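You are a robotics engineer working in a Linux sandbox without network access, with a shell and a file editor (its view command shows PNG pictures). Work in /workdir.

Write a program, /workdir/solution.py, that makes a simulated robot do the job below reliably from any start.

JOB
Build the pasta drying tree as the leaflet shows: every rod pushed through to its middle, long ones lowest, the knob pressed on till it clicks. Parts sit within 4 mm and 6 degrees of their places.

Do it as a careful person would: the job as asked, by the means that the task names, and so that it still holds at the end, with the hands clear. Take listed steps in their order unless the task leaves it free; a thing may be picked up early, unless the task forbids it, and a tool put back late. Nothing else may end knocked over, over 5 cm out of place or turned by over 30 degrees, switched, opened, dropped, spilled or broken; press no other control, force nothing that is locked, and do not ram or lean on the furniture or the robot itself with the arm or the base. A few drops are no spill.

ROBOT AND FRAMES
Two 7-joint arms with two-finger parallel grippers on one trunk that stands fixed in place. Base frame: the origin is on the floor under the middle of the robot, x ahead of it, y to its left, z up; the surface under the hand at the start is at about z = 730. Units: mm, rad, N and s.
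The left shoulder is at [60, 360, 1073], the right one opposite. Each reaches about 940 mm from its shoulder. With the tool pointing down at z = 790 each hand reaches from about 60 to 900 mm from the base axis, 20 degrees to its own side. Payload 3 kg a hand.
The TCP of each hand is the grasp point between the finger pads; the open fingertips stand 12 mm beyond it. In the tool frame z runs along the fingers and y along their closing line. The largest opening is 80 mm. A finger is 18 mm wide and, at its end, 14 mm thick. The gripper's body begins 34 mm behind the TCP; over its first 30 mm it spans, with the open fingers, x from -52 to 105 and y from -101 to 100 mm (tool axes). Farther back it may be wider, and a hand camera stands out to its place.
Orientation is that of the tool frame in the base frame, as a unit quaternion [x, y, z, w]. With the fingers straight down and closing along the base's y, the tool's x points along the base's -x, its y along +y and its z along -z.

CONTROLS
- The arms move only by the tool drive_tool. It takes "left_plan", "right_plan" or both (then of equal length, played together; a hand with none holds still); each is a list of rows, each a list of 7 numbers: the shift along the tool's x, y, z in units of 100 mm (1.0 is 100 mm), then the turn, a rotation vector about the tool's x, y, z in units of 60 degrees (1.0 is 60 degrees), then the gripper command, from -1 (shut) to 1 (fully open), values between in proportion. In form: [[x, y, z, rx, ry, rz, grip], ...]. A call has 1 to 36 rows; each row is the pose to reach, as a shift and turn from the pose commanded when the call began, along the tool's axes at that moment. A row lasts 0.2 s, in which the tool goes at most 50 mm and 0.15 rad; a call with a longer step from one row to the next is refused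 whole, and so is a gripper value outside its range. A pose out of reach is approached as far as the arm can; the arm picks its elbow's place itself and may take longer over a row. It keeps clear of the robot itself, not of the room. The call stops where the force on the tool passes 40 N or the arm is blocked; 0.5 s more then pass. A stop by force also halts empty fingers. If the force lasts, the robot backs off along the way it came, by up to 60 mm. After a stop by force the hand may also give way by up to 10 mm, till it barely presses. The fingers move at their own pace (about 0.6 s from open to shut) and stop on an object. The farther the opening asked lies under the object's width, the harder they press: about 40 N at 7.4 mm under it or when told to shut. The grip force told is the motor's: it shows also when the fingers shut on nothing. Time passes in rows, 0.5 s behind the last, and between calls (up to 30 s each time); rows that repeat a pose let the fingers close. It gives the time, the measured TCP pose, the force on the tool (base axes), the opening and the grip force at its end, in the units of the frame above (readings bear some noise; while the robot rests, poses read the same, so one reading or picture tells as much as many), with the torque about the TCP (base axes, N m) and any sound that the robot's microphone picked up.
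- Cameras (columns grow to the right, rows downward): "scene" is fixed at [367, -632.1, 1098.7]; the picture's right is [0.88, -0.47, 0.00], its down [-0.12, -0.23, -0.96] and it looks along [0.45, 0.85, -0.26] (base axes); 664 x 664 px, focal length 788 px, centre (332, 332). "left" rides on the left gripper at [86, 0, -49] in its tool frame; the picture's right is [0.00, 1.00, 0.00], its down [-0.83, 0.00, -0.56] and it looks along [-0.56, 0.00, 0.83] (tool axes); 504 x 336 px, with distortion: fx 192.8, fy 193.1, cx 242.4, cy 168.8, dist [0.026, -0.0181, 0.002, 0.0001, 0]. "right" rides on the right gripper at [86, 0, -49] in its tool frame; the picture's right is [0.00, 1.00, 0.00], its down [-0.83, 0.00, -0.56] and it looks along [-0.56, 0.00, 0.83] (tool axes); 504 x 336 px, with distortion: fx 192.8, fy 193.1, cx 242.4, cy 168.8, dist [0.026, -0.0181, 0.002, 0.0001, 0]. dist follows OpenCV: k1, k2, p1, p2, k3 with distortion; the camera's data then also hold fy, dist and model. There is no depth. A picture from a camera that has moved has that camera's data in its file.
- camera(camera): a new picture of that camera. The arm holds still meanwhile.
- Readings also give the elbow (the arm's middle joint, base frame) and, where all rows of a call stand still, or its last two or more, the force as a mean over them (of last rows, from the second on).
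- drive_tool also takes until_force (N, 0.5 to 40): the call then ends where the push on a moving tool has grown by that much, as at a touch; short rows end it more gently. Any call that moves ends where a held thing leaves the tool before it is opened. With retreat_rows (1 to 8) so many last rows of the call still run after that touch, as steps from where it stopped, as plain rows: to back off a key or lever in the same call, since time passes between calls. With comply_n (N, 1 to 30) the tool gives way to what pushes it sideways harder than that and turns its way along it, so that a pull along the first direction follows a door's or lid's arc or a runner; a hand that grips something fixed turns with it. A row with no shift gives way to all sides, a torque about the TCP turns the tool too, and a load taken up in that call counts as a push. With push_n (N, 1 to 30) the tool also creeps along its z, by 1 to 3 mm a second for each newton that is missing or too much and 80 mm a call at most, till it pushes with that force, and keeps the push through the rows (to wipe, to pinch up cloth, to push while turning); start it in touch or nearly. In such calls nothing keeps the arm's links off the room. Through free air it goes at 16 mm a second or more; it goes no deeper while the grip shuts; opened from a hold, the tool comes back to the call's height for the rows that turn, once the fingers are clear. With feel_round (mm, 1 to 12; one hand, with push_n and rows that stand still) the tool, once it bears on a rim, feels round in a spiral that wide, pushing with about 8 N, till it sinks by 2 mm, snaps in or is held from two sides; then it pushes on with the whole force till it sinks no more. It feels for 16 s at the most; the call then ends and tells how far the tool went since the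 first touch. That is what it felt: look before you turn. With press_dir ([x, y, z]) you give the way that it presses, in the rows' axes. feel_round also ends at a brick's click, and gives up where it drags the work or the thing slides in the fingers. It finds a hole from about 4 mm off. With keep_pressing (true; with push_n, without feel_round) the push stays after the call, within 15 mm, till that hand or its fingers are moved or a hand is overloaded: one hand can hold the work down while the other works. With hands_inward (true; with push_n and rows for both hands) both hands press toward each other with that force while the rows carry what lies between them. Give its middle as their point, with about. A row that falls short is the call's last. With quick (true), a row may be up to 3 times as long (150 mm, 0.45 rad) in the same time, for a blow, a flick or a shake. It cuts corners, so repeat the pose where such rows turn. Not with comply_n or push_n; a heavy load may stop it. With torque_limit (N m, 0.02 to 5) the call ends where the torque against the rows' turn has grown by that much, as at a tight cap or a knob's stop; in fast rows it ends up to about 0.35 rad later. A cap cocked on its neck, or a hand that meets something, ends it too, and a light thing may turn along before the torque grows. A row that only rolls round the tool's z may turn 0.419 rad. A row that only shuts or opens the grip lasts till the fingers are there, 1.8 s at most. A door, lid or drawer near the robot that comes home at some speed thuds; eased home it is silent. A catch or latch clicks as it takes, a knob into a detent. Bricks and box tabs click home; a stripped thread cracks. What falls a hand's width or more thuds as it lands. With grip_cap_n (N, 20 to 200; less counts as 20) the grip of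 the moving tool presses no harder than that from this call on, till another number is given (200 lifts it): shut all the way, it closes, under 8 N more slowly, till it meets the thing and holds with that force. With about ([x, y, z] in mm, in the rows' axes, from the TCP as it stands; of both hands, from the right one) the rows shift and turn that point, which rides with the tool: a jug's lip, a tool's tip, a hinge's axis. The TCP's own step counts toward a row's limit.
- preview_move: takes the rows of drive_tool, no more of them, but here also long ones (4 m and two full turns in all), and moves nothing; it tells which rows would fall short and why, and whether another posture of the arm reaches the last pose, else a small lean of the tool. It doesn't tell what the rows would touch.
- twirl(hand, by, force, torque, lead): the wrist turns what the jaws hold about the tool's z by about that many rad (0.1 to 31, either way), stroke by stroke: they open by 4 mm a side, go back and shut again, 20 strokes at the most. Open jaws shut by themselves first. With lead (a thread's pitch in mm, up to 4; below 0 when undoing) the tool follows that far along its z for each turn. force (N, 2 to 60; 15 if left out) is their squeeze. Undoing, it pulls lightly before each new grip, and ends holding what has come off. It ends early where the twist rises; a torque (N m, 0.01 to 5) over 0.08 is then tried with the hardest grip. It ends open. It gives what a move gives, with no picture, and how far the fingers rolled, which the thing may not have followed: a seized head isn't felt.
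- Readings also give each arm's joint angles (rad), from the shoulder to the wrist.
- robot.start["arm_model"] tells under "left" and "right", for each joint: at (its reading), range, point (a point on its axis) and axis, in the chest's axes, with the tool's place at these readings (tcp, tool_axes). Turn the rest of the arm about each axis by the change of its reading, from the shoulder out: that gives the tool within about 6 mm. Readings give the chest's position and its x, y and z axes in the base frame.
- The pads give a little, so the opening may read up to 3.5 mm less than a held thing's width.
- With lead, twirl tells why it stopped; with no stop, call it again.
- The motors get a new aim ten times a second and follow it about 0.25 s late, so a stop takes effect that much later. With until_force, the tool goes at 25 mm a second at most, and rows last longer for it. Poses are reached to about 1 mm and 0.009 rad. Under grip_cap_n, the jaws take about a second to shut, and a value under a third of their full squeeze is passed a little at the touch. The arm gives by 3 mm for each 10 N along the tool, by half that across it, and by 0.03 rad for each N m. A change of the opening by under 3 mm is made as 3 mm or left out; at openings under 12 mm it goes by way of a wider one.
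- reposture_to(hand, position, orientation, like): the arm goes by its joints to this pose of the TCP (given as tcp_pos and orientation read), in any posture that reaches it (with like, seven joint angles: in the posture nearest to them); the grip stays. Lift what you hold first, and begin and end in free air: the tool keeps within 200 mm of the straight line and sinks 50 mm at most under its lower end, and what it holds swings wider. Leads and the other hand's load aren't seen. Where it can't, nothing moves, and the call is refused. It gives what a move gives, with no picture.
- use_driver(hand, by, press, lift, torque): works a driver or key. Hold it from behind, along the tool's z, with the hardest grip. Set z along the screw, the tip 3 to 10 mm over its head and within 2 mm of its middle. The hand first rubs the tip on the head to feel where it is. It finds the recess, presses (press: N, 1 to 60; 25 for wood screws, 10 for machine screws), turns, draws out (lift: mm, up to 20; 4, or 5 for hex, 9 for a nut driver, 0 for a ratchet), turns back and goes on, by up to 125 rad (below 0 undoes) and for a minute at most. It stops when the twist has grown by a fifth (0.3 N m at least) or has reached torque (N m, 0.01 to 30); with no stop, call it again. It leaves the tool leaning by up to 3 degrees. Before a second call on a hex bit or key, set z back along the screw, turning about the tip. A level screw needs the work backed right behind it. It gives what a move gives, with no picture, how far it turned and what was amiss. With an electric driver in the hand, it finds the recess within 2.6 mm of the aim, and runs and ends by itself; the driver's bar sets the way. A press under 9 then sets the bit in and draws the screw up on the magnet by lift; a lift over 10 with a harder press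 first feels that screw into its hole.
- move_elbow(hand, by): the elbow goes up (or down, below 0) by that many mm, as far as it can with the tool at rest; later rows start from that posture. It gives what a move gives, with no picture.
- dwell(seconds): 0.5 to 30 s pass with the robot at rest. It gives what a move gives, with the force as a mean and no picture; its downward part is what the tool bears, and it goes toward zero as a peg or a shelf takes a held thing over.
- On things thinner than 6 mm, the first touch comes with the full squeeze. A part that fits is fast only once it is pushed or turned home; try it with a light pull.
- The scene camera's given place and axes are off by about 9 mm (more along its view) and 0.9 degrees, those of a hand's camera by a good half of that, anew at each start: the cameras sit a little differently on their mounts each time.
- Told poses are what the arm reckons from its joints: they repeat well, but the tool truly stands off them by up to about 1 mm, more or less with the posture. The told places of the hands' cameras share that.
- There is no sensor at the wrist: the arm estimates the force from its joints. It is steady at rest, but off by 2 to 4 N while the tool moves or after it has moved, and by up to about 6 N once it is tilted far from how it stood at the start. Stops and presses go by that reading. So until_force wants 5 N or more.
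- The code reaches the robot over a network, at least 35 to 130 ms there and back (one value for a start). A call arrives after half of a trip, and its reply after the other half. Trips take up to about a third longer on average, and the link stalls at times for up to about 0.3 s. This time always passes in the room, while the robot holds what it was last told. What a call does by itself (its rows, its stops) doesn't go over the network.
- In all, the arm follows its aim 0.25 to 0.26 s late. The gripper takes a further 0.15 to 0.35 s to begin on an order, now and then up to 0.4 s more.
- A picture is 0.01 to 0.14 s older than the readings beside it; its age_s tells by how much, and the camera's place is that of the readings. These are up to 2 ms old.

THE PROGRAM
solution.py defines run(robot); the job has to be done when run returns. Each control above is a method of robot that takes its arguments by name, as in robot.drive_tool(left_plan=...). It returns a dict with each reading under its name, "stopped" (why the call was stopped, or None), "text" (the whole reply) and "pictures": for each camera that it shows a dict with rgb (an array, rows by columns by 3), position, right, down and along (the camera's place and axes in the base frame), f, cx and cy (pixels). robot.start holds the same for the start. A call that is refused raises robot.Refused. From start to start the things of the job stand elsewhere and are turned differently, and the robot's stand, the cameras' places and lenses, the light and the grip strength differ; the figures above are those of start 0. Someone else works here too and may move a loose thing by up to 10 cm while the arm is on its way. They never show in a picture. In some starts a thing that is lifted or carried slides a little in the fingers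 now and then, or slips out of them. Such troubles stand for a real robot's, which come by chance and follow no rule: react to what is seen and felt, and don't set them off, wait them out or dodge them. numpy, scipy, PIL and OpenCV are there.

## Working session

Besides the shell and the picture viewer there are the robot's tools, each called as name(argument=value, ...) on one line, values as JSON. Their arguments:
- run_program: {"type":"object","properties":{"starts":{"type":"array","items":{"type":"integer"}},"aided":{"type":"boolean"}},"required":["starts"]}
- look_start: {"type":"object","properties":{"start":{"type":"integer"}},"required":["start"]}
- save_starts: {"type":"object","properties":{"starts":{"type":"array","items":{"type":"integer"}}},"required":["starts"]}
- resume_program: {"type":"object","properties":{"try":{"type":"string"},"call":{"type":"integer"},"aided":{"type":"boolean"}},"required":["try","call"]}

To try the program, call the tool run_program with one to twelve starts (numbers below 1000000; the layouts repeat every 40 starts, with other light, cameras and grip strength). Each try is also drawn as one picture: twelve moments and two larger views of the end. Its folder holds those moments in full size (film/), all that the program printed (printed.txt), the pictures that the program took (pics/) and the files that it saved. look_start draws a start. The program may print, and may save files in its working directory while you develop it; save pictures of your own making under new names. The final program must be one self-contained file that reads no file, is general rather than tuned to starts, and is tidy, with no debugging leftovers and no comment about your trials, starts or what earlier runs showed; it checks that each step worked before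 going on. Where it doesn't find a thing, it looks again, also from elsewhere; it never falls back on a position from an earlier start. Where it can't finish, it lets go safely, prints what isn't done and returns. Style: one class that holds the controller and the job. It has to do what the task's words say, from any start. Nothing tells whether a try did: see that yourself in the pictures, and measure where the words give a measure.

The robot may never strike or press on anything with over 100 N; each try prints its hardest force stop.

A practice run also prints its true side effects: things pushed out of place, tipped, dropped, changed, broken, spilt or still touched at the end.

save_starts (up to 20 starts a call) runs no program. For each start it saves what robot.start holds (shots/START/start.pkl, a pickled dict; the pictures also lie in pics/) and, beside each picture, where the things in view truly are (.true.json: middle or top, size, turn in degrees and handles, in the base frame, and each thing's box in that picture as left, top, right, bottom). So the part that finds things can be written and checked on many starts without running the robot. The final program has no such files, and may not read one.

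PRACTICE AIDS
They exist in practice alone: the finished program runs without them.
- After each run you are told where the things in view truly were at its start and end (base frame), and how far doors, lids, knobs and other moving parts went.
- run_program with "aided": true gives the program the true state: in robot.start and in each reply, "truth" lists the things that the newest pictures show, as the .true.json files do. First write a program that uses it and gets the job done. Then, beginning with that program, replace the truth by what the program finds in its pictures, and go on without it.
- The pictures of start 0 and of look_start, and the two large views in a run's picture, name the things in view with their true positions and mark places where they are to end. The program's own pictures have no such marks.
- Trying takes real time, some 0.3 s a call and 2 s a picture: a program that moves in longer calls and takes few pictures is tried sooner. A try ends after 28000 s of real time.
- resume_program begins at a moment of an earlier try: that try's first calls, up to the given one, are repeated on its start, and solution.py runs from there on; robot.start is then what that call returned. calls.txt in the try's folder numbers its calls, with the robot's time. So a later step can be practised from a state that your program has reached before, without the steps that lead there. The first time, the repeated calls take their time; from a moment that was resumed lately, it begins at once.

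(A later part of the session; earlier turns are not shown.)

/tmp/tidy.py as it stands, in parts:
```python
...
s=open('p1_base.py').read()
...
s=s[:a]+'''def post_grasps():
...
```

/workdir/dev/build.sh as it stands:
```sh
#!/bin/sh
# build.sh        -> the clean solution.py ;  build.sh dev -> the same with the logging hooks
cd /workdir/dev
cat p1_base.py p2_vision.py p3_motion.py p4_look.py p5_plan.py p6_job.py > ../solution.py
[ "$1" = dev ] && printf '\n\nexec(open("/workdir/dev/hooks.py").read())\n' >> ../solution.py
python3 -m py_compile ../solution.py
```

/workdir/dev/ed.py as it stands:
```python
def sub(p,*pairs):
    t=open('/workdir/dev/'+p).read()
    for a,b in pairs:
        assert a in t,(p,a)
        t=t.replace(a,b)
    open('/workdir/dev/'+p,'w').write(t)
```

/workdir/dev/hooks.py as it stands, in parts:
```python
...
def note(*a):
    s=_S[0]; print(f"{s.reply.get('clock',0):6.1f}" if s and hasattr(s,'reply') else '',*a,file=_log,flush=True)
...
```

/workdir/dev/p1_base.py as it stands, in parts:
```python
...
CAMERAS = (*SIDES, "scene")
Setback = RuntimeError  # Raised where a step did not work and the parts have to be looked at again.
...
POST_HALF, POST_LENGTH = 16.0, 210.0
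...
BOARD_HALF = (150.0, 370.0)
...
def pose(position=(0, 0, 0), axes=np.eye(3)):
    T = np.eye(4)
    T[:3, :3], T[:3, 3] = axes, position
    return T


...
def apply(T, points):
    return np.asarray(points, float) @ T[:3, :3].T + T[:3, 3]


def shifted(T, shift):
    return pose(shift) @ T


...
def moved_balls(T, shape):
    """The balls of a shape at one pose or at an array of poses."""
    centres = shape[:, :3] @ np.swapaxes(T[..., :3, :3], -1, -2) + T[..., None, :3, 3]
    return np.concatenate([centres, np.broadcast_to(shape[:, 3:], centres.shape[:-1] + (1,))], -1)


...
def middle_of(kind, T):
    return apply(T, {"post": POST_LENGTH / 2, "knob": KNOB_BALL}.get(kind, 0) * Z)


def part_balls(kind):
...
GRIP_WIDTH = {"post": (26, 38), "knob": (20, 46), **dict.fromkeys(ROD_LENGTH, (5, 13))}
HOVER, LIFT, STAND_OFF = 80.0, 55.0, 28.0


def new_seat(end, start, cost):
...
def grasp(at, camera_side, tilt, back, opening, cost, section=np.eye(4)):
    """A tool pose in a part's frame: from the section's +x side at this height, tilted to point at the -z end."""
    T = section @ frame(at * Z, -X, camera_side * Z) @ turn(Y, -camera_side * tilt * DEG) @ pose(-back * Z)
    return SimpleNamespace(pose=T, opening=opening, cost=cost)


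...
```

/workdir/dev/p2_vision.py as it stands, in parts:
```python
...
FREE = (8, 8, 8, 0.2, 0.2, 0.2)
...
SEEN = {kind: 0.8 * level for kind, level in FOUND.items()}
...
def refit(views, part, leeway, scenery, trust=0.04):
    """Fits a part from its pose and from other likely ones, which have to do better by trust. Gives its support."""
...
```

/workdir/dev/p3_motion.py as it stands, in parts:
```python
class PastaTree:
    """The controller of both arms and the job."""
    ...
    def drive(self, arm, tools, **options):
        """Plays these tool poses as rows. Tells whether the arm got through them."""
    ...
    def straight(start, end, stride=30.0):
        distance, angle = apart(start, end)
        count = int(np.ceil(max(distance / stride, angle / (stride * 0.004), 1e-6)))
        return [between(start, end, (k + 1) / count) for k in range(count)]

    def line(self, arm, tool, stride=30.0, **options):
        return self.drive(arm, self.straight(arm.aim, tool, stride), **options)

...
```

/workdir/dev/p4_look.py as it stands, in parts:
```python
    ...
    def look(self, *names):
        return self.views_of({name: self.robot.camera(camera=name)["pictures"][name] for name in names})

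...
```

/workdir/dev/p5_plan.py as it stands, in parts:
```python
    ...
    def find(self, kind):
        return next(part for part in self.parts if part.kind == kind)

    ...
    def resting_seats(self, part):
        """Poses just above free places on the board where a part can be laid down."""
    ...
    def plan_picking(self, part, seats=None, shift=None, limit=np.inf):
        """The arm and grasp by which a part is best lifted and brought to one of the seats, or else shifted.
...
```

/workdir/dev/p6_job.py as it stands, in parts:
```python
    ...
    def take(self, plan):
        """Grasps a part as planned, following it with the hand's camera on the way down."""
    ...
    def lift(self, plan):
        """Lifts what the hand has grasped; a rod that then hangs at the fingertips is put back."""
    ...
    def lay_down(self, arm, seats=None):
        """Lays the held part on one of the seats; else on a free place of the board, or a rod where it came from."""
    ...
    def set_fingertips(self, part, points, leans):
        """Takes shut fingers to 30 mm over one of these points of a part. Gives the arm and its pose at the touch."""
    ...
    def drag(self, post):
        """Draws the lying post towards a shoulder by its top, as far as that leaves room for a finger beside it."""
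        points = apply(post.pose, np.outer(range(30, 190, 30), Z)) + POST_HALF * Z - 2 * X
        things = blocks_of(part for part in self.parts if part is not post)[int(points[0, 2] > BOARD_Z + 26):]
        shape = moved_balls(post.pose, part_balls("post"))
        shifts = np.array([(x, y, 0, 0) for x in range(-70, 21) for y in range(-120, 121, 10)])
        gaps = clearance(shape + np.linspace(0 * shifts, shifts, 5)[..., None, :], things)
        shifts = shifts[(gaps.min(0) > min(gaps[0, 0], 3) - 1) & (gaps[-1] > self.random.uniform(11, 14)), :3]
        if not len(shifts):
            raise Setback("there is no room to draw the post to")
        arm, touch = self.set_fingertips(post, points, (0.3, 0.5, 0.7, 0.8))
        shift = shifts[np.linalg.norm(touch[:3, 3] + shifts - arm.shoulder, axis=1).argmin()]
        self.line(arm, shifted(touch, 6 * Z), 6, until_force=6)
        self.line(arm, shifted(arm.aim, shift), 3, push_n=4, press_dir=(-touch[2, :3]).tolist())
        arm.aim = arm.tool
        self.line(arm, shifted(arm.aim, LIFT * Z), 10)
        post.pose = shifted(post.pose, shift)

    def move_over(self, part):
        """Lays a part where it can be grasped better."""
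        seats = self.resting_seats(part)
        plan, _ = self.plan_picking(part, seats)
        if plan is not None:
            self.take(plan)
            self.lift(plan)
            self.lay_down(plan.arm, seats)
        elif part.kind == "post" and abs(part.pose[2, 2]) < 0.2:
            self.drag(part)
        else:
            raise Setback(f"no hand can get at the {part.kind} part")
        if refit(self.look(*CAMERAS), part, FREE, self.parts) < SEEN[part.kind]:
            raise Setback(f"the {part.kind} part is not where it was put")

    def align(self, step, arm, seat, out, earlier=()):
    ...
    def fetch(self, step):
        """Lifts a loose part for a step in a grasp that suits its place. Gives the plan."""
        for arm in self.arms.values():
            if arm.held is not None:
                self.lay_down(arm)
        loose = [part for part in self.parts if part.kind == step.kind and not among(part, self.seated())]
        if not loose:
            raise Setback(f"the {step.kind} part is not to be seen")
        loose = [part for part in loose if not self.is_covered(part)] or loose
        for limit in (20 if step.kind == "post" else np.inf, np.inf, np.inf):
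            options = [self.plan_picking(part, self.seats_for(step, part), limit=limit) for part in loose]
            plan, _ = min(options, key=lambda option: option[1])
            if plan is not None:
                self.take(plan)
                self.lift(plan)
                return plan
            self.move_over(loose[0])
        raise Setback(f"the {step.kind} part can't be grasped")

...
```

```bash
cd /workdir/dev && cat > /tmp/e.py <<'EOF'
from ed import sub
sub('p6_job.py',
('''        shift = shifts[np.linalg.norm(touch[:3, 3] + shifts - arm.shoulder, axis=1).argmin()]
        self.line(arm, shifted(touch, 6 * Z), 6, until_force=6)
        self.line(arm, shifted(arm.aim, shift), 3, push_n=4, press_dir=(-touch[2, :3]).tolist())
        arm.aim = arm.tool
        self.line(arm, shifted(arm.aim, LIFT * Z), 10)
        post.pose = shifted(post.pose, shift)
''','''        shift = shifts[np.linalg.norm(middle_of("post", post.pose) + shifts - arm.shoulder, axis=1).argmin()]
        self.line(arm, shifted(touch, 6 * Z), 6, until_force=6)
        rows = [arm.aim] * 7 + self.straight(arm.aim, shifted(arm.aim, shift), 5)
        self.drive(arm, rows, push_n=6, press_dir=(-touch[2, :3]).tolist())
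        arm.aim = arm.tool
        self.line(arm, shifted(arm.aim, LIFT * Z), 10)
        post.pose = shifted(post.pose, (arm.aim - touch)[:3, 3] * (1, 1, 0))
        self.see_again(post)

    def see_again(self, part):
        if refit(self.look(*CAMERAS), part, FREE, self.parts) < SEEN[part.kind]:
            raise Setback(f"the {part.kind} part is not where it was put")
'''),
('''        """Lays a part where it can be grasped better."""
        seats = self.resting_seats(part)
        plan, _ = self.plan_picking(part, seats)
        if plan is not None:
            self.take(plan)
            self.lift(plan)
            self.lay_down(plan.arm, seats)
        elif part.kind == "post" and abs(part.pose[2, 2]) < 0.2:
            self.drag(part)
        else:
            raise Setback(f"no hand can get at the {part.kind} part")
        if refit(self.look(*CAMERAS), part, FREE, self.parts) < SEEN[part.kind]:
            raise Setback(f"the {part.kind} part is not where it was put")
''','''        """Lays a part where it can be grasped better."""
        seats = self.resting_seats(part)
        if part.kind == "post" and abs(part.pose[2, 2]) < 0.2 and not self.plan_picking(part, seats, limit=POOR)[0]:
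            self.drag(part)
        plan, _ = self.plan_picking(part, seats)
        if plan is None:
            raise Setback(f"no hand can get at the {part.kind} part")
        self.take(plan)
        self.lift(plan)
        self.lay_down(plan.arm, seats)
        self.see_again(part)
'''),
('''        if not len(shifts):
            raise Setback("there is no room to draw the post to")
''','''        if not len(shifts):
            return
'''),
('''for limit in (20 if step.kind == "post" else np.inf, np.inf, np.inf):''','''for limit in (POOR if step.kind == "post" else np.inf, np.inf, np.inf):'''))
sub('p1_base.py',('''HOVER, LIFT, STAND_OFF = 80.0, 55.0, 28.0
''','''HOVER, LIFT, STAND_OFF = 80.0, 55.0, 28.0
POOR = 20.0  # A plan that costs more holds the post too weakly to set it upright.
'''))
EOF
PYTHONPATH=. python3 /tmp/e.py; cat > extra.py <<'EOF'
def _fin(s,plan):
    PastaTree.lift0(s,plan)
    note('LIFTED',plan.arm.width,s._truth()); print('lifted',plan.arm.width,plan.grasp.cost)
    if sys._getframe(1).f_code.co_name!='move_over': raise SystemError
PastaTree.lift0=PastaTree.lift; PastaTree.lift=_fin
def _truth(s):
    r=s.robot.camera(camera='scene'); return [(t['centre'],t.get('tilt')) for t in r['truth'] if 'post' in t['name']]
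PastaTree._truth=_truth
PastaTree.line0=PastaTree.line
def _l(s,arm,tool,*a,**k):
    r=PastaTree.line0(s,arm,tool,*a,**k)
    if sys._getframe(1).f_code.co_name=='drag': note('  dragline',tool[:3,3],'->',arm.tool[:3,3],'F',arm.force,s.reply['stopped'],s._truth())
    return r
PastaTree.line=_l
PastaTree.run0=PastaTree.run
def _run(s):
    try: s.run0()
    except SystemError: pass
PastaTree.run=_run
EOF
./build.sh dev
```

```text
(no output)
```

run_program(starts=[480,720,600,360], aided=true)

```text
start 480: the program ran to its end; ended at 132 s after 71 calls; force stops 0; side effects: pt post is still touched; picture: runs/058_start480/film.png
truly, at the start (base frame, mm): marble foot middle [757.0, 196.0, 757.0], turned -87.0 degrees; drying tree post middle [933.0, 276.0, 746.0], turned 157.0 degrees; long drying rod middle [772.0, -78.0, 759.0], turned 3.0 degrees; long drying rod middle [766.0, 42.0, 759.0], turned 3.0 degrees; medium drying rod middle [777.0, -158.0, 759.0], turned 3.0 degrees; medium drying rod middle [770.0, -38.0, 759.0], turned 3.0 degrees; short drying rod middle [768.0, 2.0, 759.0], turned 3.0 degrees; short drying rod middle [775.0, -118.0, 759.0], turned 3.0 degrees; top knob middle [692.0, 377.0, 757.0], turned 6.0 degrees
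truly, at the end (base frame, mm): marble foot middle [757.0, 196.0, 757.0], turned -87.0 degrees; drying tree post middle [717.0, 489.0, 813.0], turned -83.0 degrees; long drying rod middle [772.0, -78.0, 759.0], turned 3.0 degrees; long drying rod middle [766.0, 42.0, 759.0], turned 3.0 degrees; medium drying rod middle [777.0, -158.0, 759.0], turned 3.0 degrees; medium drying rod middle [770.0, -38.0, 759.0], turned 3.0 degrees; short drying rod middle [768.0, 2.0, 759.0], turned 3.0 degrees; short drying rod middle [775.0, -118.0, 759.0], turned 3.0 degrees; top knob middle [693.0, 376.0, 757.0], turned 7.0 degrees; black work board middle [758.0, 186.0, 746.0], turned -87.0 degrees
lifted 34.1 10.561753747795414
lifted 32.0 0.9067438271604938

start 720: the program ran to its end; ended at 134 s after 72 calls; force stops 0; side effects: pt post is still touched; picture: runs/058_start720/film.png
truly, at the start (base frame, mm): marble foot middle [757.0, 196.0, 757.0], turned -87.0 degrees; drying tree post middle [933.0, 276.0, 746.0], turned 157.0 degrees; long drying rod middle [772.0, -78.0, 759.0], turned 3.0 degrees; long drying rod middle [766.0, 42.0, 759.0], turned 3.0 degrees; medium drying rod middle [777.0, -158.0, 759.0], turned 3.0 degrees; medium drying rod middle [770.0, -38.0, 759.0], turned 3.0 degrees; short drying rod middle [768.0, 2.0, 759.0], turned 3.0 degrees; short drying rod middle [775.0, -118.0, 759.0], turned 3.0 degrees; top knob middle [692.0, 377.0, 757.0], turned 6.0 degrees; black work board middle [758.0, 186.0, 746.0], turned -87.0 degrees
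truly, at the end (base frame, mm): marble foot middle [757.0, 196.0, 757.0], turned -87.0 degrees; drying tree post middle [718.0, 485.0, 813.0], turned 73.0 degrees; long drying rod middle [772.0, -78.0, 759.0], turned 3.0 degrees; long drying rod middle [766.0, 42.0, 759.0], turned 3.0 degrees; medium drying rod middle [777.0, -158.0, 759.0], turned 3.0 degrees; medium drying rod middle [770.0, -38.0, 759.0], turned 3.0 degrees; short drying rod middle [768.0, 2.0, 759.0], turned 3.0 degrees; short drying rod middle [775.0, -118.0, 759.0], turned 3.0 degrees; top knob middle [692.0, 377.0, 757.0], turned 6.0 degrees; black work board middle [758.0, 186.0, 746.0], turned -87.0 degrees; drying tree leaflet middle [1086.0, 82.0, 863.0], turned -92.0 degrees
lifted 32.0 11.161753747795414
lifted 32.0 0.9067438271604938

start 600: the program ran to its end; ended at 131 s after 70 calls; force stops 0; side effects: pt post is still touched; picture: runs/058_start600/film.png
truly, at the start (base frame, mm): marble foot middle [757.0, 196.0, 757.0], turned -87.0 degrees; drying tree post middle [933.0, 276.0, 746.0], turned 157.0 degrees; long drying rod middle [772.0, -78.0, 759.0], turned 3.0 degrees; long drying rod middle [766.0, 42.0, 759.0], turned 3.0 degrees; medium drying rod middle [777.0, -158.0, 759.0], turned 3.0 degrees; medium drying rod middle [770.0, -38.0, 759.0], turned 3.0 degrees; short drying rod middle [768.0, 2.0, 759.0], turned 3.0 degrees; short drying rod middle [775.0, -118.0, 759.0], turned 3.0 degrees; top knob middle [692.0, 377.0, 757.0], turned 6.0 degrees; black work board middle [758.0, 186.0, 746.0], turned -87.0 degrees
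truly, at the end (base frame, mm): marble foot middle [757.0, 196.0, 757.0], turned -87.0 degrees; drying tree post middle [716.0, 487.0, 813.0], turned -81.0 degrees; long drying rod middle [772.0, -78.0, 759.0], turned 3.0 degrees; long drying rod middle [766.0, 42.0, 759.0], turned 3.0 degrees; medium drying rod middle [777.0, -158.0, 759.0], turned 3.0 degrees; medium drying rod middle [770.0, -38.0, 759.0], turned 3.0 degrees; short drying rod middle [768.0, 2.0, 759.0], turned 3.0 degrees; short drying rod middle [775.0, -118.0, 759.0], turned 3.0 degrees; top knob middle [692.0, 377.0, 757.0], turned 6.0 degrees; black work board middle [758.0, 186.0, 746.0], turned -87.0 degrees
lifted 32.8 10.94446979717813
lifted 31.9 0.9067438271604938

start 360: the program ran to its end; ended at 132 s after 71 calls; force stops 0; side effects: pt post is still touched; picture: runs/058_start360/film.png
truly, at the start (base frame, mm): marble foot middle [757.0, 196.0, 757.0], turned -87.0 degrees; drying tree post middle [933.0, 276.0, 746.0], turned 157.0 degrees; long drying rod middle [772.0, -78.0, 759.0], turned 3.0 degrees; long drying rod middle [766.0, 42.0, 759.0], turned 3.0 degrees; medium drying rod middle [777.0, -158.0, 759.0], turned 3.0 degrees; medium drying rod middle [770.0, -38.0, 759.0], turned 3.0 degrees; short drying rod middle [768.0, 2.0, 759.0], turned 3.0 degrees; short drying rod middle [775.0, -118.0, 759.0], turned 3.0 degrees; top knob middle [692.0, 377.0, 757.0], turned 6.0 degrees; black work board middle [758.0, 186.0, 746.0], turned -87.0 degrees
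truly, at the end (base frame, mm): marble foot middle [757.0, 196.0, 757.0], turned -87.0 degrees; drying tree post middle [716.0, 489.0, 813.0], turned 23.0 degrees; long drying rod middle [772.0, -78.0, 759.0], turned 3.0 degrees; long drying rod middle [766.0, 42.0, 759.0], turned 3.0 degrees; medium drying rod middle [777.0, -158.0, 759.0], turned 3.0 degrees; medium drying rod middle [770.0, -38.0, 759.0], turned 3.0 degrees; short drying rod middle [768.0, 2.0, 759.0], turned 3.0 degrees; short drying rod middle [775.0, -118.0, 759.0], turned 3.0 degrees; top knob middle [692.0, 377.0, 757.0], turned 6.0 degrees; black work board middle [758.0, 186.0, 746.0], turned -87.0 degrees; drying tree leaflet middle [1086.0, 82.0, 863.0], turned -92.0 degrees
lifted 32.8 10.34446979717813
lifted 32.0 0.9067438271604938
```

```bash
cd /workdir && for s in 480 720 600 360; do echo == $s; tail -n +3 runs/058_start$s/log.txt | cut -c1-220; done
```

```text
== 480
  26.8 DO the post into the foot
  26.8 plan post NONE 4s
  26.8 plan post NONE 3s
  64.4   dragline [924.4 345.1 779.2] -> [924.3 345.1 779. ] F [1.2 0.8 0.6] None [([933.0, 276.0, 746.0], 90)]
  73.5   dragline [918.9 464.8 832.3] -> [918.5 465.3 828.8] F [0.2 1.  0.3] None [([928.0, 390.0, 746.0], 90)]
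  73.5  refit#8 post  s=0.44 n=506 moved [-0.7 -0.3  6.3] [-0.   1.1 -1.1]
  73.5 plan post left at84 tilt-0 cam+1 lean-29 op44 c22.4 3s at [930.4 404.5 760.2]
  88.8  refit#9 post  s=0.41 n=504 moved [-0.9 -0.2 -0.5] [ 0.  -0.2  0.3]
  92.5  refit#10 post  s=0.41 n=426 moved [-0.2 -0.3 -0. ] [-0.1 -0.   0. ]
  98.3  took w 36.2 err [-0.6  0.2  3.3]
 100.0  refit#11 post held s=0.40 n=246 moved [ -0.6 -10.7   0.1] [-1.   0.2 -0.1]
 100.0 LIFTED 34.1 [([936.0, 390.0, 796.0], 90)]
 100.0 LAY DOWN
 100.0  route 0s [[937, 489, 797], [899, 616, 851], [817, 490, 825]]
 111.7  drive left False stopped in row 7 (left hand): the force on the tool changed by as much as was asked; the c [] F [ 0.1  0.5 -1.2] left 6.4 w 33.8 []
 114.7  refit#12 post  s=0.51 n=479 moved [-5.5 -3.1  1.1] [-0.  -0.5 -1.3]
 114.7 plan post left at106 tilt-0 cam+1 lean1 op50 c1.2 0s at [710.7 489.9 765.1]
 118.8  refit#13 post  s=0.50 n=490 moved [-0.1  0.  -0.1] [ 0.  -0.1 -0. ]
 122.4  refit#14 post  s=0.47 n=476 moved [0.3 0.2 0.1] [-0.  -0.  -0.2]
 127.5  took w 32.0 err [ 0.  -0.1  0.5]
 129.1  refit#15 post held s=0.55 n=311 moved [-0.3 -0.2 -0.7] [-0.1 -0.3  0.2]
 129.1 LIFTED 32.0 [([717.0, 489.0, 813.0], 90)]
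 129.1 maxrss 260
== 720
  30.9 DO the post into the foot
  30.9 plan post NONE 4s
  30.9 plan post NONE 3s
  70.2   dragline [922.6 344.5 778.9] -> [922.5 344.5 779.2] F [-0.4 -2.1 -0.1] None [([933.0, 276.0, 746.0], 90)]
  79.1   dragline [917.6 464.5 831.2] -> [916.5 464.4 826.7] F [-1.1 -0.5 -2. ] None [([927.0, 362.0, 746.0], 90)]
  79.1  refit#8 post  s=0.35 n=384 moved [-0.7  0.2 35.1] [  3.3  -0.6 179.2]
  79.1 plan post left at84 tilt-0 cam+1 lean-29 op44 c22.1 3s at [931.5 375.5 759.9]
  94.4  refit#9 post  s=0.41 n=457 moved [-0.7  0.1 -1.7] [ 0.3 -0.1  0.3]
  97.8  refit#10 post  s=0.41 n=381 moved [ 0.1 -0.1 -0.1] [ 0.1  0.  -0. ]
 103.2  took w 32.0 err [-0.3  2.   1. ]
 104.8  refit#11 post held s=0.48 n=255 moved [-0.5 -0.1  0.6] [ 0.3 -0.1  1.5]
 104.8 LIFTED 32.0 [([936.0, 362.0, 806.0], 90)]
 104.8 LAY DOWN
 104.8  route 0s [[935, 460, 805], [896, 598, 856], [816, 489, 825]]
 114.9  drive left False stopped in row 7 (left hand): the force on the tool changed by as much as was asked; the c [] F [-2.4  1.2  1.8] left 4.3 w 32.0 []
 117.9  refit#12 post  s=0.55 n=537 moved [-0.4 -1.  -0.1] [-0.1 -0.   0.7]
 117.9 plan post left at106 tilt-0 cam+1 lean-1 op50 c1.2 0s at [709.4 484.1 765.4]
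 121.4  refit#13 post  s=0.55 n=547 moved [ 0.1 -0.1 -0.1] [0.  0.  0.1]
 124.9  refit#14 post  s=0.52 n=476 moved [-0.1  0.1  0.2] [-0.  -0.  -0.1]
 130.1  took w 32.0 err [-0.3  0.1 -0.1]
 131.7  refit#15 post held s=0.52 n=273 moved [-0.6  0.9 -0.3] [-0.  -0.2  0.1]
 131.7 LIFTED 32.0 [([718.0, 485.0, 813.0], 90)]
 131.7 maxrss 275
== 600
  28.2 DO the post into the foot
  28.2 plan post NONE 4s
  28.2 plan post NONE 3s
  64.7   dragline [923.9 345.6 779. ] -> [924.3 345.7 778.9] F [ 1.3 -2.7 -0.2] None [([933.0, 276.0, 746.0], 90)]
  73.4   dragline [919.1 455.2 831.9] -> [918.3 455.7 827. ] F [-0.3 -2.6 -1.6] None [([928.0, 378.0, 746.0], 90)]
  73.4  refit#8 post  s=0.43 n=531 moved [ 1.4 -0.7  7.8] [-0.1  0.5 -0.8]
  73.4 plan post left at106 tilt-0 cam+1 lean-29 op44 c22.1 3s at [933.1 371.6 760.4]
  88.9  refit#9 post  s=0.42 n=514 moved [-0.1 -0.   1. ] [-0.2 -0.2  0.3]
  92.6  refit#10 post  s=0.39 n=434 moved [-0.4 -0.5  0.6] [-0.2  0.   0. ]
  98.1  took w 35.1 err [-0.1 -1.5  5.1]
  99.8  refit#11 post held s=0.41 n=300 moved [ -1.5 -10.8  -3.8] [1.1 0.8 0.9]
  99.8 LIFTED 32.8 [([941.0, 379.0, 795.0], 90)]
  99.8 LAY DOWN
  99.8  route 0s [[938, 480, 796], [873, 441, 848], [816, 490, 825]]
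 109.9  drive left False stopped in row 8 (left hand): the force on the tool changed by as much as was asked; the c [] F [-0.5 -0.8 -2.4] left 6.0 w 32.8 []
 113.2  refit#12 post  s=0.49 n=528 moved [-2.5 -1.6  0.4] [ 0.3 -0.1 -1.1]
 113.2 plan post left at106 tilt-0 cam+1 lean1 op50 c1.2 0s at [710.  486.2 765.7]
 116.7  refit#13 post  s=0.50 n=515 moved [-0.2 -0.1  1.1] [ 0.  -0.1  0. ]
 120.3  refit#14 post  s=0.49 n=503 moved [-0.3 -0.  -0.6] [-0.   0.  -0.1]
 125.8  took w 32.1 err [-0.7  0.1 -0.1]
 127.6  refit#15 post held s=0.52 n=370 moved [-0.5  0.4 -0.3] [0.1 0.1 0.1]
 127.6 LIFTED 31.9 [([716.0, 487.0, 813.0], 90)]
 127.6 maxrss 277
== 360
  31.6 DO the post into the foot
  31.6 plan post NONE 4s
  31.6 plan post NONE 3s
  67.2   dragline [923.4 345.2 779.1] -> [923.3 344.9 779.7] F [1.4 0.  0.3] None [([933.0, 276.0, 746.0], 90)]
  76.2   dragline [918.  465.2 831.7] -> [917.2 465.6 828.3] F [1.4 0.6 0.2] None [([928.0, 392.0, 746.0], 90)]
  76.2  refit#8 post  s=0.45 n=417 moved [0.9 0.1 5.3] [ 0.5 -0.3 -0.5]
  76.2 plan post left at106 tilt-0 cam+1 lean-29 op44 c21.2 3s at [931.  384.1 760.6]
  91.6  refit#9 post  s=0.42 n=441 moved [ 0.2 -0.1  0.7] [ 0.3 -0.3  0.2]
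  95.2  refit#10 post  s=0.40 n=367 moved [-0.3  0.1  0.2] [ 0.1  0.  -0.1]
 100.5  took w 34.7 err [-0.1 -1.   4.3]
 102.2  refit#11 post held s=0.35 n=221 moved [-0.4 -4.6 -1. ] [ 1.9  0.4 -0.8]
 102.2 LIFTED 32.8 [([938.0, 392.0, 795.0], 90)]
 102.2 LAY DOWN
 102.2  route 0s [[934, 490, 802], [871, 442, 847], [816, 490, 825]]
 112.2  drive left False stopped in row 8 (left hand): the force on the tool changed by as much as was asked; the c [] F [-1.  -0.2 -1.2] left 7.7 w 32.8 []
 115.5  refit#12 post  s=0.55 n=600 moved [-5.5 -5.2  0.3] [0.2 0.7 0.3]
 115.5 plan post left at106 tilt-0 cam+1 lean-0 op50 c1.2 0s at [709.4 487.9 763.9]
 118.9  refit#13 post  s=0.53 n=569 moved [ 0.  -0.1  0. ] [-0. -0. -0.]
 122.5  refit#14 post  s=0.50 n=489 moved [-0.   0.3  0.3] [ 0.  -0.1 -0.1]
 127.9  took w 32.0 err [-0.3  0.1  0.6]
 129.6  refit#15 post held s=0.47 n=286 moved [-0.2  1.7  0.3] [ 0.3 -0.2  0.2]
 129.6 LIFTED 32.0 [([716.0, 489.0, 813.0], 90)]
 129.6 maxrss 276
```

```bash
cd /workdir/dev && cat >> extra.py <<'EOF'
PastaTree.survey0=PastaTree.survey
def _sv(s,a):
    s.survey0(a)
    if not getattr(s,'_pushed',0):
        s._pushed=1; post=s.find('post')
        pts=apply(post.pose,np.outer((90,),Z))+POST_HALF*Z-2*X
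        arm,touch=s.set_fingertips(post,pts,(0.75,))
        s.line(arm,shifted(touch,6*Z),6,until_force=6)
        s.drive(arm,[arm.aim]*7+s.straight(arm.aim,shifted(arm.aim,(26,20,0)),3),push_n=6,press_dir=(-touch[2,:3]).tolist())
        arm.aim=arm.tool; s.line(arm,shifted(arm.aim,(-20,0,55)),10); note('PUSHED',s._truth())
        s.survey0(1)
PastaTree.survey=_sv
EOF
./build.sh dev
```

```text
(no output)
```

run_program(starts=[480,600], aided=true)

```text
start 480: the program ran to its end; ended at 280 s after 140 calls; force stops 0; side effects: pt post is still touched; picture: runs/059_start480/film.png
truly, at the start (base frame, mm): marble foot middle [757.0, 196.0, 757.0], turned -87.0 degrees; drying tree post middle [933.0, 276.0, 746.0], turned 157.0 degrees; long drying rod middle [772.0, -78.0, 759.0], turned 3.0 degrees; long drying rod middle [766.0, 42.0, 759.0], turned 3.0 degrees; medium drying rod middle [777.0, -158.0, 759.0], turned 3.0 degrees; medium drying rod middle [770.0, -38.0, 759.0], turned 3.0 degrees; short drying rod middle [768.0, 2.0, 759.0], turned 3.0 degrees; short drying rod middle [775.0, -118.0, 759.0], turned 3.0 degrees; top knob middle [692.0, 377.0, 757.0], turned 6.0 degrees
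truly, at the end (base frame, mm): marble foot middle [757.0, 196.0, 757.0], turned -87.0 degrees; drying tree post middle [715.0, 517.0, 812.0], turned -81.0 degrees; long drying rod middle [772.0, -78.0, 759.0], turned 3.0 degrees; long drying rod middle [766.0, 42.0, 759.0], turned 3.0 degrees; medium drying rod middle [777.0, -158.0, 759.0], turned 3.0 degrees; medium drying rod middle [770.0, -38.0, 759.0], turned 3.0 degrees; short drying rod middle [768.0, 2.0, 759.0], turned 3.0 degrees; short drying rod middle [775.0, -118.0, 759.0], turned 3.0 degrees; top knob middle [692.0, 377.0, 757.0], turned 6.0 degrees; black work board middle [758.0, 186.0, 746.0], turned -87.0 degrees
Setback: no hand can get at the post part; looking again.
lifted 32.8 10.94446979717813
lifted 32.0 0.9067438271604938

start 600: the program ran to its end; ended at 200 s after 100 calls; force stops 0; side effects: pt post is still touched; picture: runs/059_start600/film.png
truly, at the start (base frame, mm): marble foot middle [757.0, 196.0, 757.0], turned -87.0 degrees; drying tree post middle [933.0, 276.0, 746.0], turned 157.0 degrees; long drying rod middle [772.0, -78.0, 759.0], turned 3.0 degrees; long drying rod middle [766.0, 42.0, 759.0], turned 3.0 degrees; medium drying rod middle [777.0, -158.0, 759.0], turned 3.0 degrees; medium drying rod middle [770.0, -38.0, 759.0], turned 3.0 degrees; short drying rod middle [768.0, 2.0, 759.0], turned 3.0 degrees; short drying rod middle [775.0, -118.0, 759.0], turned 3.0 degrees; top knob middle [692.0, 377.0, 757.0], turned 6.0 degrees; black work board middle [758.0, 186.0, 746.0], turned -87.0 degrees
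truly, at the end (base frame, mm): marble foot middle [757.0, 196.0, 757.0], turned -87.0 degrees; drying tree post middle [754.0, 516.0, 813.0], turned -48.0 degrees; long drying rod middle [772.0, -78.0, 759.0], turned 3.0 degrees; long drying rod middle [766.0, 42.0, 759.0], turned 3.0 degrees; medium drying rod middle [777.0, -158.0, 759.0], turned 3.0 degrees; medium drying rod middle [770.0, -38.0, 759.0], turned 3.0 degrees; short drying rod middle [768.0, 2.0, 759.0], turned 3.0 degrees; short drying rod middle [775.0, -118.0, 759.0], turned 3.0 degrees; top knob middle [692.0, 377.0, 757.0], turned 6.0 degrees; black work board middle [758.0, 186.0, 746.0], turned -87.0 degrees
lifted 32.9 9.74446979717813
lifted 32.1 0.9067438271604938
```

```bash
cd /workdir && for s in 480 600; do echo == $s; tail -n +2 runs/059_start$s/log.txt | cut -c1-200 | grep -v 'refit#.*moved \[ *-\?0\.' ; done
```

```text
== 480
  58.0  drive left False stopped in row 5 (left hand): the force on the tool changed by as much as was asked; the c [] F [0.7 0.7 1.3] left 0.4 w 0.0 []
  64.0 PUSHED [([954.0, 290.0, 746.0], 90)]
 100.4  refit#14 post  s=0.26 n=1054 moved [10.8 -0.8 -2.3] [  0.3  -1.2 -32.3]
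 100.4 SURVEY 16s [('foot', 758, 197, 772), ('leaflet', 994, 85, 730), ('post', 955, 290, 746), ('green', 766, 41, 759), ('green', 773, -79, 760), ('yellow', 778, -159, 759), ('yellow', 771, -39, 760)
 100.4 plan knob left at26 tilt-0 cam-1 lean-0 op49 c3.8 1s at [695.9 372.5 760.7]
 100.4 DO the post into the foot
 100.4 plan post NONE 4s
 100.4 plan post NONE 3s
 129.0   dragline [943.3 359.3 777.5] -> [943.3 359.  777.8] F [ 0.7 -0.2  2.2] None [([954.0, 290.0, 746.0], 90)]
 138.0   dragline [917.5 478.4 832.6] -> [917.  479.7 828.7] F [1.8 0.7 0.6] None [([933.0, 403.0, 746.0], 90)]
 138.0  refit#15 post  s=0.38 n=440 moved [1.3 2.6 7.1] [ 0.7 -2.1 -5.6]
 138.0 plan post NONE 3s
 138.0 SETBACK no hand can get at the post part ['do', 'fetch', 'move_over']
 193.1  refit#22 post  s=0.41 n=758 moved [-3.4 -2.5 -1. ] [-0.6  0.4  5.6]
 193.1 SURVEY 11s [('foot', 758, 197, 772), ('leaflet', 994, 85, 730), ('post', 934, 404, 746), ('green', 766, 41, 760), ('green', 773, -79, 759), ('yellow', 778, -159, 759), ('yellow', 771, -39, 760)
 193.1 plan knob left at26 tilt-0 cam-1 lean-0 op49 c4.2 1s at [696.  372.5 760.6]
 193.1 DO the post into the foot
 193.1 plan post NONE 3s
 193.1 plan post NONE 3s
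 217.6  drive left False stopped in row 5 (left hand): the force on the tool changed by as much as was asked; the c [] F [1.7 1.4 0.3] left 0.3 w 0.0 []
 217.6   dragline [925.5 382.6 777.5] -> [925.6 382.8 777.7] F [1.7 1.4 0.3] stopped in row 5 (left hand): the force on the tool changed by as much as was asked; the commanded pose now lies on the row
 222.4   dragline [918.9 391.2 832.5] -> [917.8 392.6 828. ] F [1.2 0.4 0.7] None [([926.0, 411.0, 746.0], 90)]
 222.4  refit#23 post  s=0.46 n=368 moved [-1.1 -0.8  1.1] [-0.1  1.4 -1. ]
 222.4 plan post left at106 tilt-0 cam+1 lean-29 op44 c22.2 3s at [932.2 404.2 760.1]
 247.3  took w 37.0 err [-0.7  0.4  2.2]
 249.4 LIFTED 32.8 [([939.0, 412.0, 794.0], 90)]
 249.4 LAY DOWN
 249.4  route 0s [[936, 511, 801], [962, 528, 855], [815, 520, 825]]
 259.7  drive left False stopped in row 7 (left hand): the force on the tool changed by as much as was asked; the c [] F [ 0.3  0.  -0.2] left 6.8 w 32.6 []
 263.0  refit#27 post  s=0.52 n=507 moved [-3.6 -3.4  0.7] [ 0.1  0.3 -1.4]
 263.0 plan post left at106 tilt-0 cam+1 lean1 op50 c1.2 0s at [709.  517.3 765.2]
 276.0  took w 32.0 err [0.2 0.1 0.7]
 277.7 LIFTED 32.0 [([715.0, 517.0, 812.0], 90)]
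 277.7 maxrss 262
== 600
  65.6 PUSHED [([953.0, 290.0, 746.0], 90)]
 106.3  refit#14 post  s=0.26 n=1102 moved [12.8 -4.5 -1.2] [ -0.1  -1.7 -26.7]
 106.3 SURVEY 16s [('foot', 758, 196, 772), ('leaflet', 995, 85, 730), ('post', 953, 290, 746), ('green', 767, 41, 760), ('green', 774, -79, 760), ('yellow', 778, -159, 760), ('yellow', 771, -39, 760)
 106.3 plan knob left at26 tilt-0 cam-1 lean-0 op49 c3.4 1s at [695.2 372.  761.3]
 106.3 DO the post into the foot
 106.3 plan post NONE 4s
 106.3 plan post NONE 3s
 134.9   dragline [942.3 359.4 777.3] -> [942.3 359.4 777.1] F [-0.4 -1.4  0.4] None [([953.0, 290.0, 746.0], 90)]
 143.9   dragline [918.7 479.7 832. ] -> [918.5 479.4 826.9] F [ 0.5 -2.9 -2. ] None [([934.0, 406.0, 746.0], 90)]
 143.9 plan post left at106 tilt-0 cam+1 lean-29 op44 c21.5 3s at [932.6 398.9 760.3]
 167.6  took w 35.7 err [ 0.9 -0.1  3.6]
 169.4  refit#18 post held s=0.46 n=177 moved [-1.6 -8.7 -1.6] [0.6 0.9 1.6]
 169.4 LIFTED 32.9 [([940.0, 406.0, 796.0], 90)]
 169.4 LAY DOWN
 169.4  route 0s [[937, 506, 797], [960, 489, 854], [854, 521, 825]]
 179.4  drive left False stopped in row 7 (left hand): the force on the tool changed by as much as was asked; the c [] F [ 2.2 -0.3 -1.1] left 5.4 w 32.2 []
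 182.8 plan post left at106 tilt-0 cam+1 lean1 op50 c1.2 0s at [746.4 516.8 765.5]
 195.3  took w 32.1 err [-0.1 -0.2 -0.2]
 196.9 LIFTED 32.1 [([754.0, 516.0, 813.0], 90)]
 196.9 maxrss 260
```

```bash
cd /workdir && ls runs/050_start362 runs/059_start600; cat dev/scan.sh
```

```text
runs/050_start362:
calls.txt
film
film.png
pics
printed.txt
solution.py

runs/059_start600:
calls.txt
dump2.pkl
film
film.png
log.txt
pics
printed.txt
solution.py
#!/bin/sh
# scan.sh RUN : setbacks, unexpected stops and weak fits of all starts of a run
for d in /workdir/runs/$1_start*; do echo "== ${d##*start}"; grep -E "SETBACK|refit.*s=0.[01]|drive|pressed|LAY|REFUSED|watch [1-9][0-9]" $d/log.txt | grep -v -E "heard: snap|sank and bears" | sed 's/the force on the tool changed by as much as was asked; the.* \[\] F/FORCE/' | cut -c1-${2:-130} | uniq -f1 | head -${3:-10}; done
```

```bash
cd /workdir/dev
cp extra.py extra_drag.py; : > extra.py
cat > /tmp/e.py <<'EOF'
from ed import sub
sub('p6_job.py',
('''        shape = moved_balls(post.pose, part_balls("post"))
        shifts = np.array([(x, y, 0, 0) for x in range(-70, 21) for y in range(-120, 121, 10)])
''','''        shape, middle = moved_balls(post.pose, part_balls("post")), middle_of("post", post.pose)
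        aside = middle[1] - self.find("board").pose[1, 3]
        shifts = np.array([(x, y, 0, 0) for x in range(-70, 21) for y in range(-120, 121, 10)
                           if abs(aside + y) <= max(abs(aside), BOARD_HALF[1] - POST_LENGTH / 2)])
'''),
('''np.linalg.norm(middle_of("post", post.pose) + shifts - arm.shoulder, axis=1)''','''np.linalg.norm(middle + shifts - arm.shoulder, axis=1)'''))
EOF
PYTHONPATH=. python3 /tmp/e.py; ./build.sh dev; grep -n "def drag" -A24 p6_job.py
```

```text
86:    def drag(self, post):
87-        """Draws the lying post towards a shoulder by its top, as far as that leaves room for a finger beside it."""
88-        points = apply(post.pose, np.outer(range(30, 190, 30), Z)) + POST_HALF * Z - 2 * X
89-        things = blocks_of(part for part in self.parts if part is not post)[int(points[0, 2] > BOARD_Z + 26):]
90-        shape, middle = moved_balls(post.pose, part_balls("post")), middle_of("post", post.pose)
91-        aside = middle[1] - self.find("board").pose[1, 3]
92-        shifts = np.array([(x, y, 0, 0) for x in range(-70, 21) for y in range(-120, 121, 10)
93-                           if abs(aside + y) <= max(abs(aside), BOARD_HALF[1] - POST_LENGTH / 2)])
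94-        gaps = clearance(shape + np.linspace(0 * shifts, shifts, 5)[..., None, :], things)
95-        shifts = shifts[(gaps.min(0) > min(gaps[0, 0], 3) - 1) & (gaps[-1] > self.random.uniform(11, 14)), :3]
96-        if not len(shifts):
97-            return
98-        arm, touch = self.set_fingertips(post, points, (0.3, 0.5, 0.7, 0.8))
99-        shift = shifts[np.linalg.norm(middle + shifts - arm.shoulder, axis=1).argmin()]
100-        self.line(arm, shifted(touch, 6 * Z), 6, until_force=6)
101-        rows = [arm.aim] * 7 + self.straight(arm.aim, shifted(arm.aim, shift), 5)
102-        self.drive(arm, rows, push_n=6, press_dir=(-touch[2, :3]).tolist())
103-        arm.aim = arm.tool
104-        self.line(arm, shifted(arm.aim, LIFT * Z), 10)
105-        post.pose = shifted(post.pose, (arm.aim - touch)[:3, 3] * (1, 1, 0))
106-        self.see_again(post)
107-
108-    def see_again(self, part):
109-        if refit(self.look(*CAMERAS), part, FREE, self.parts) < SEEN[part.kind]:
110-            raise Setback(f"the {part.kind} part is not where it was put")
```

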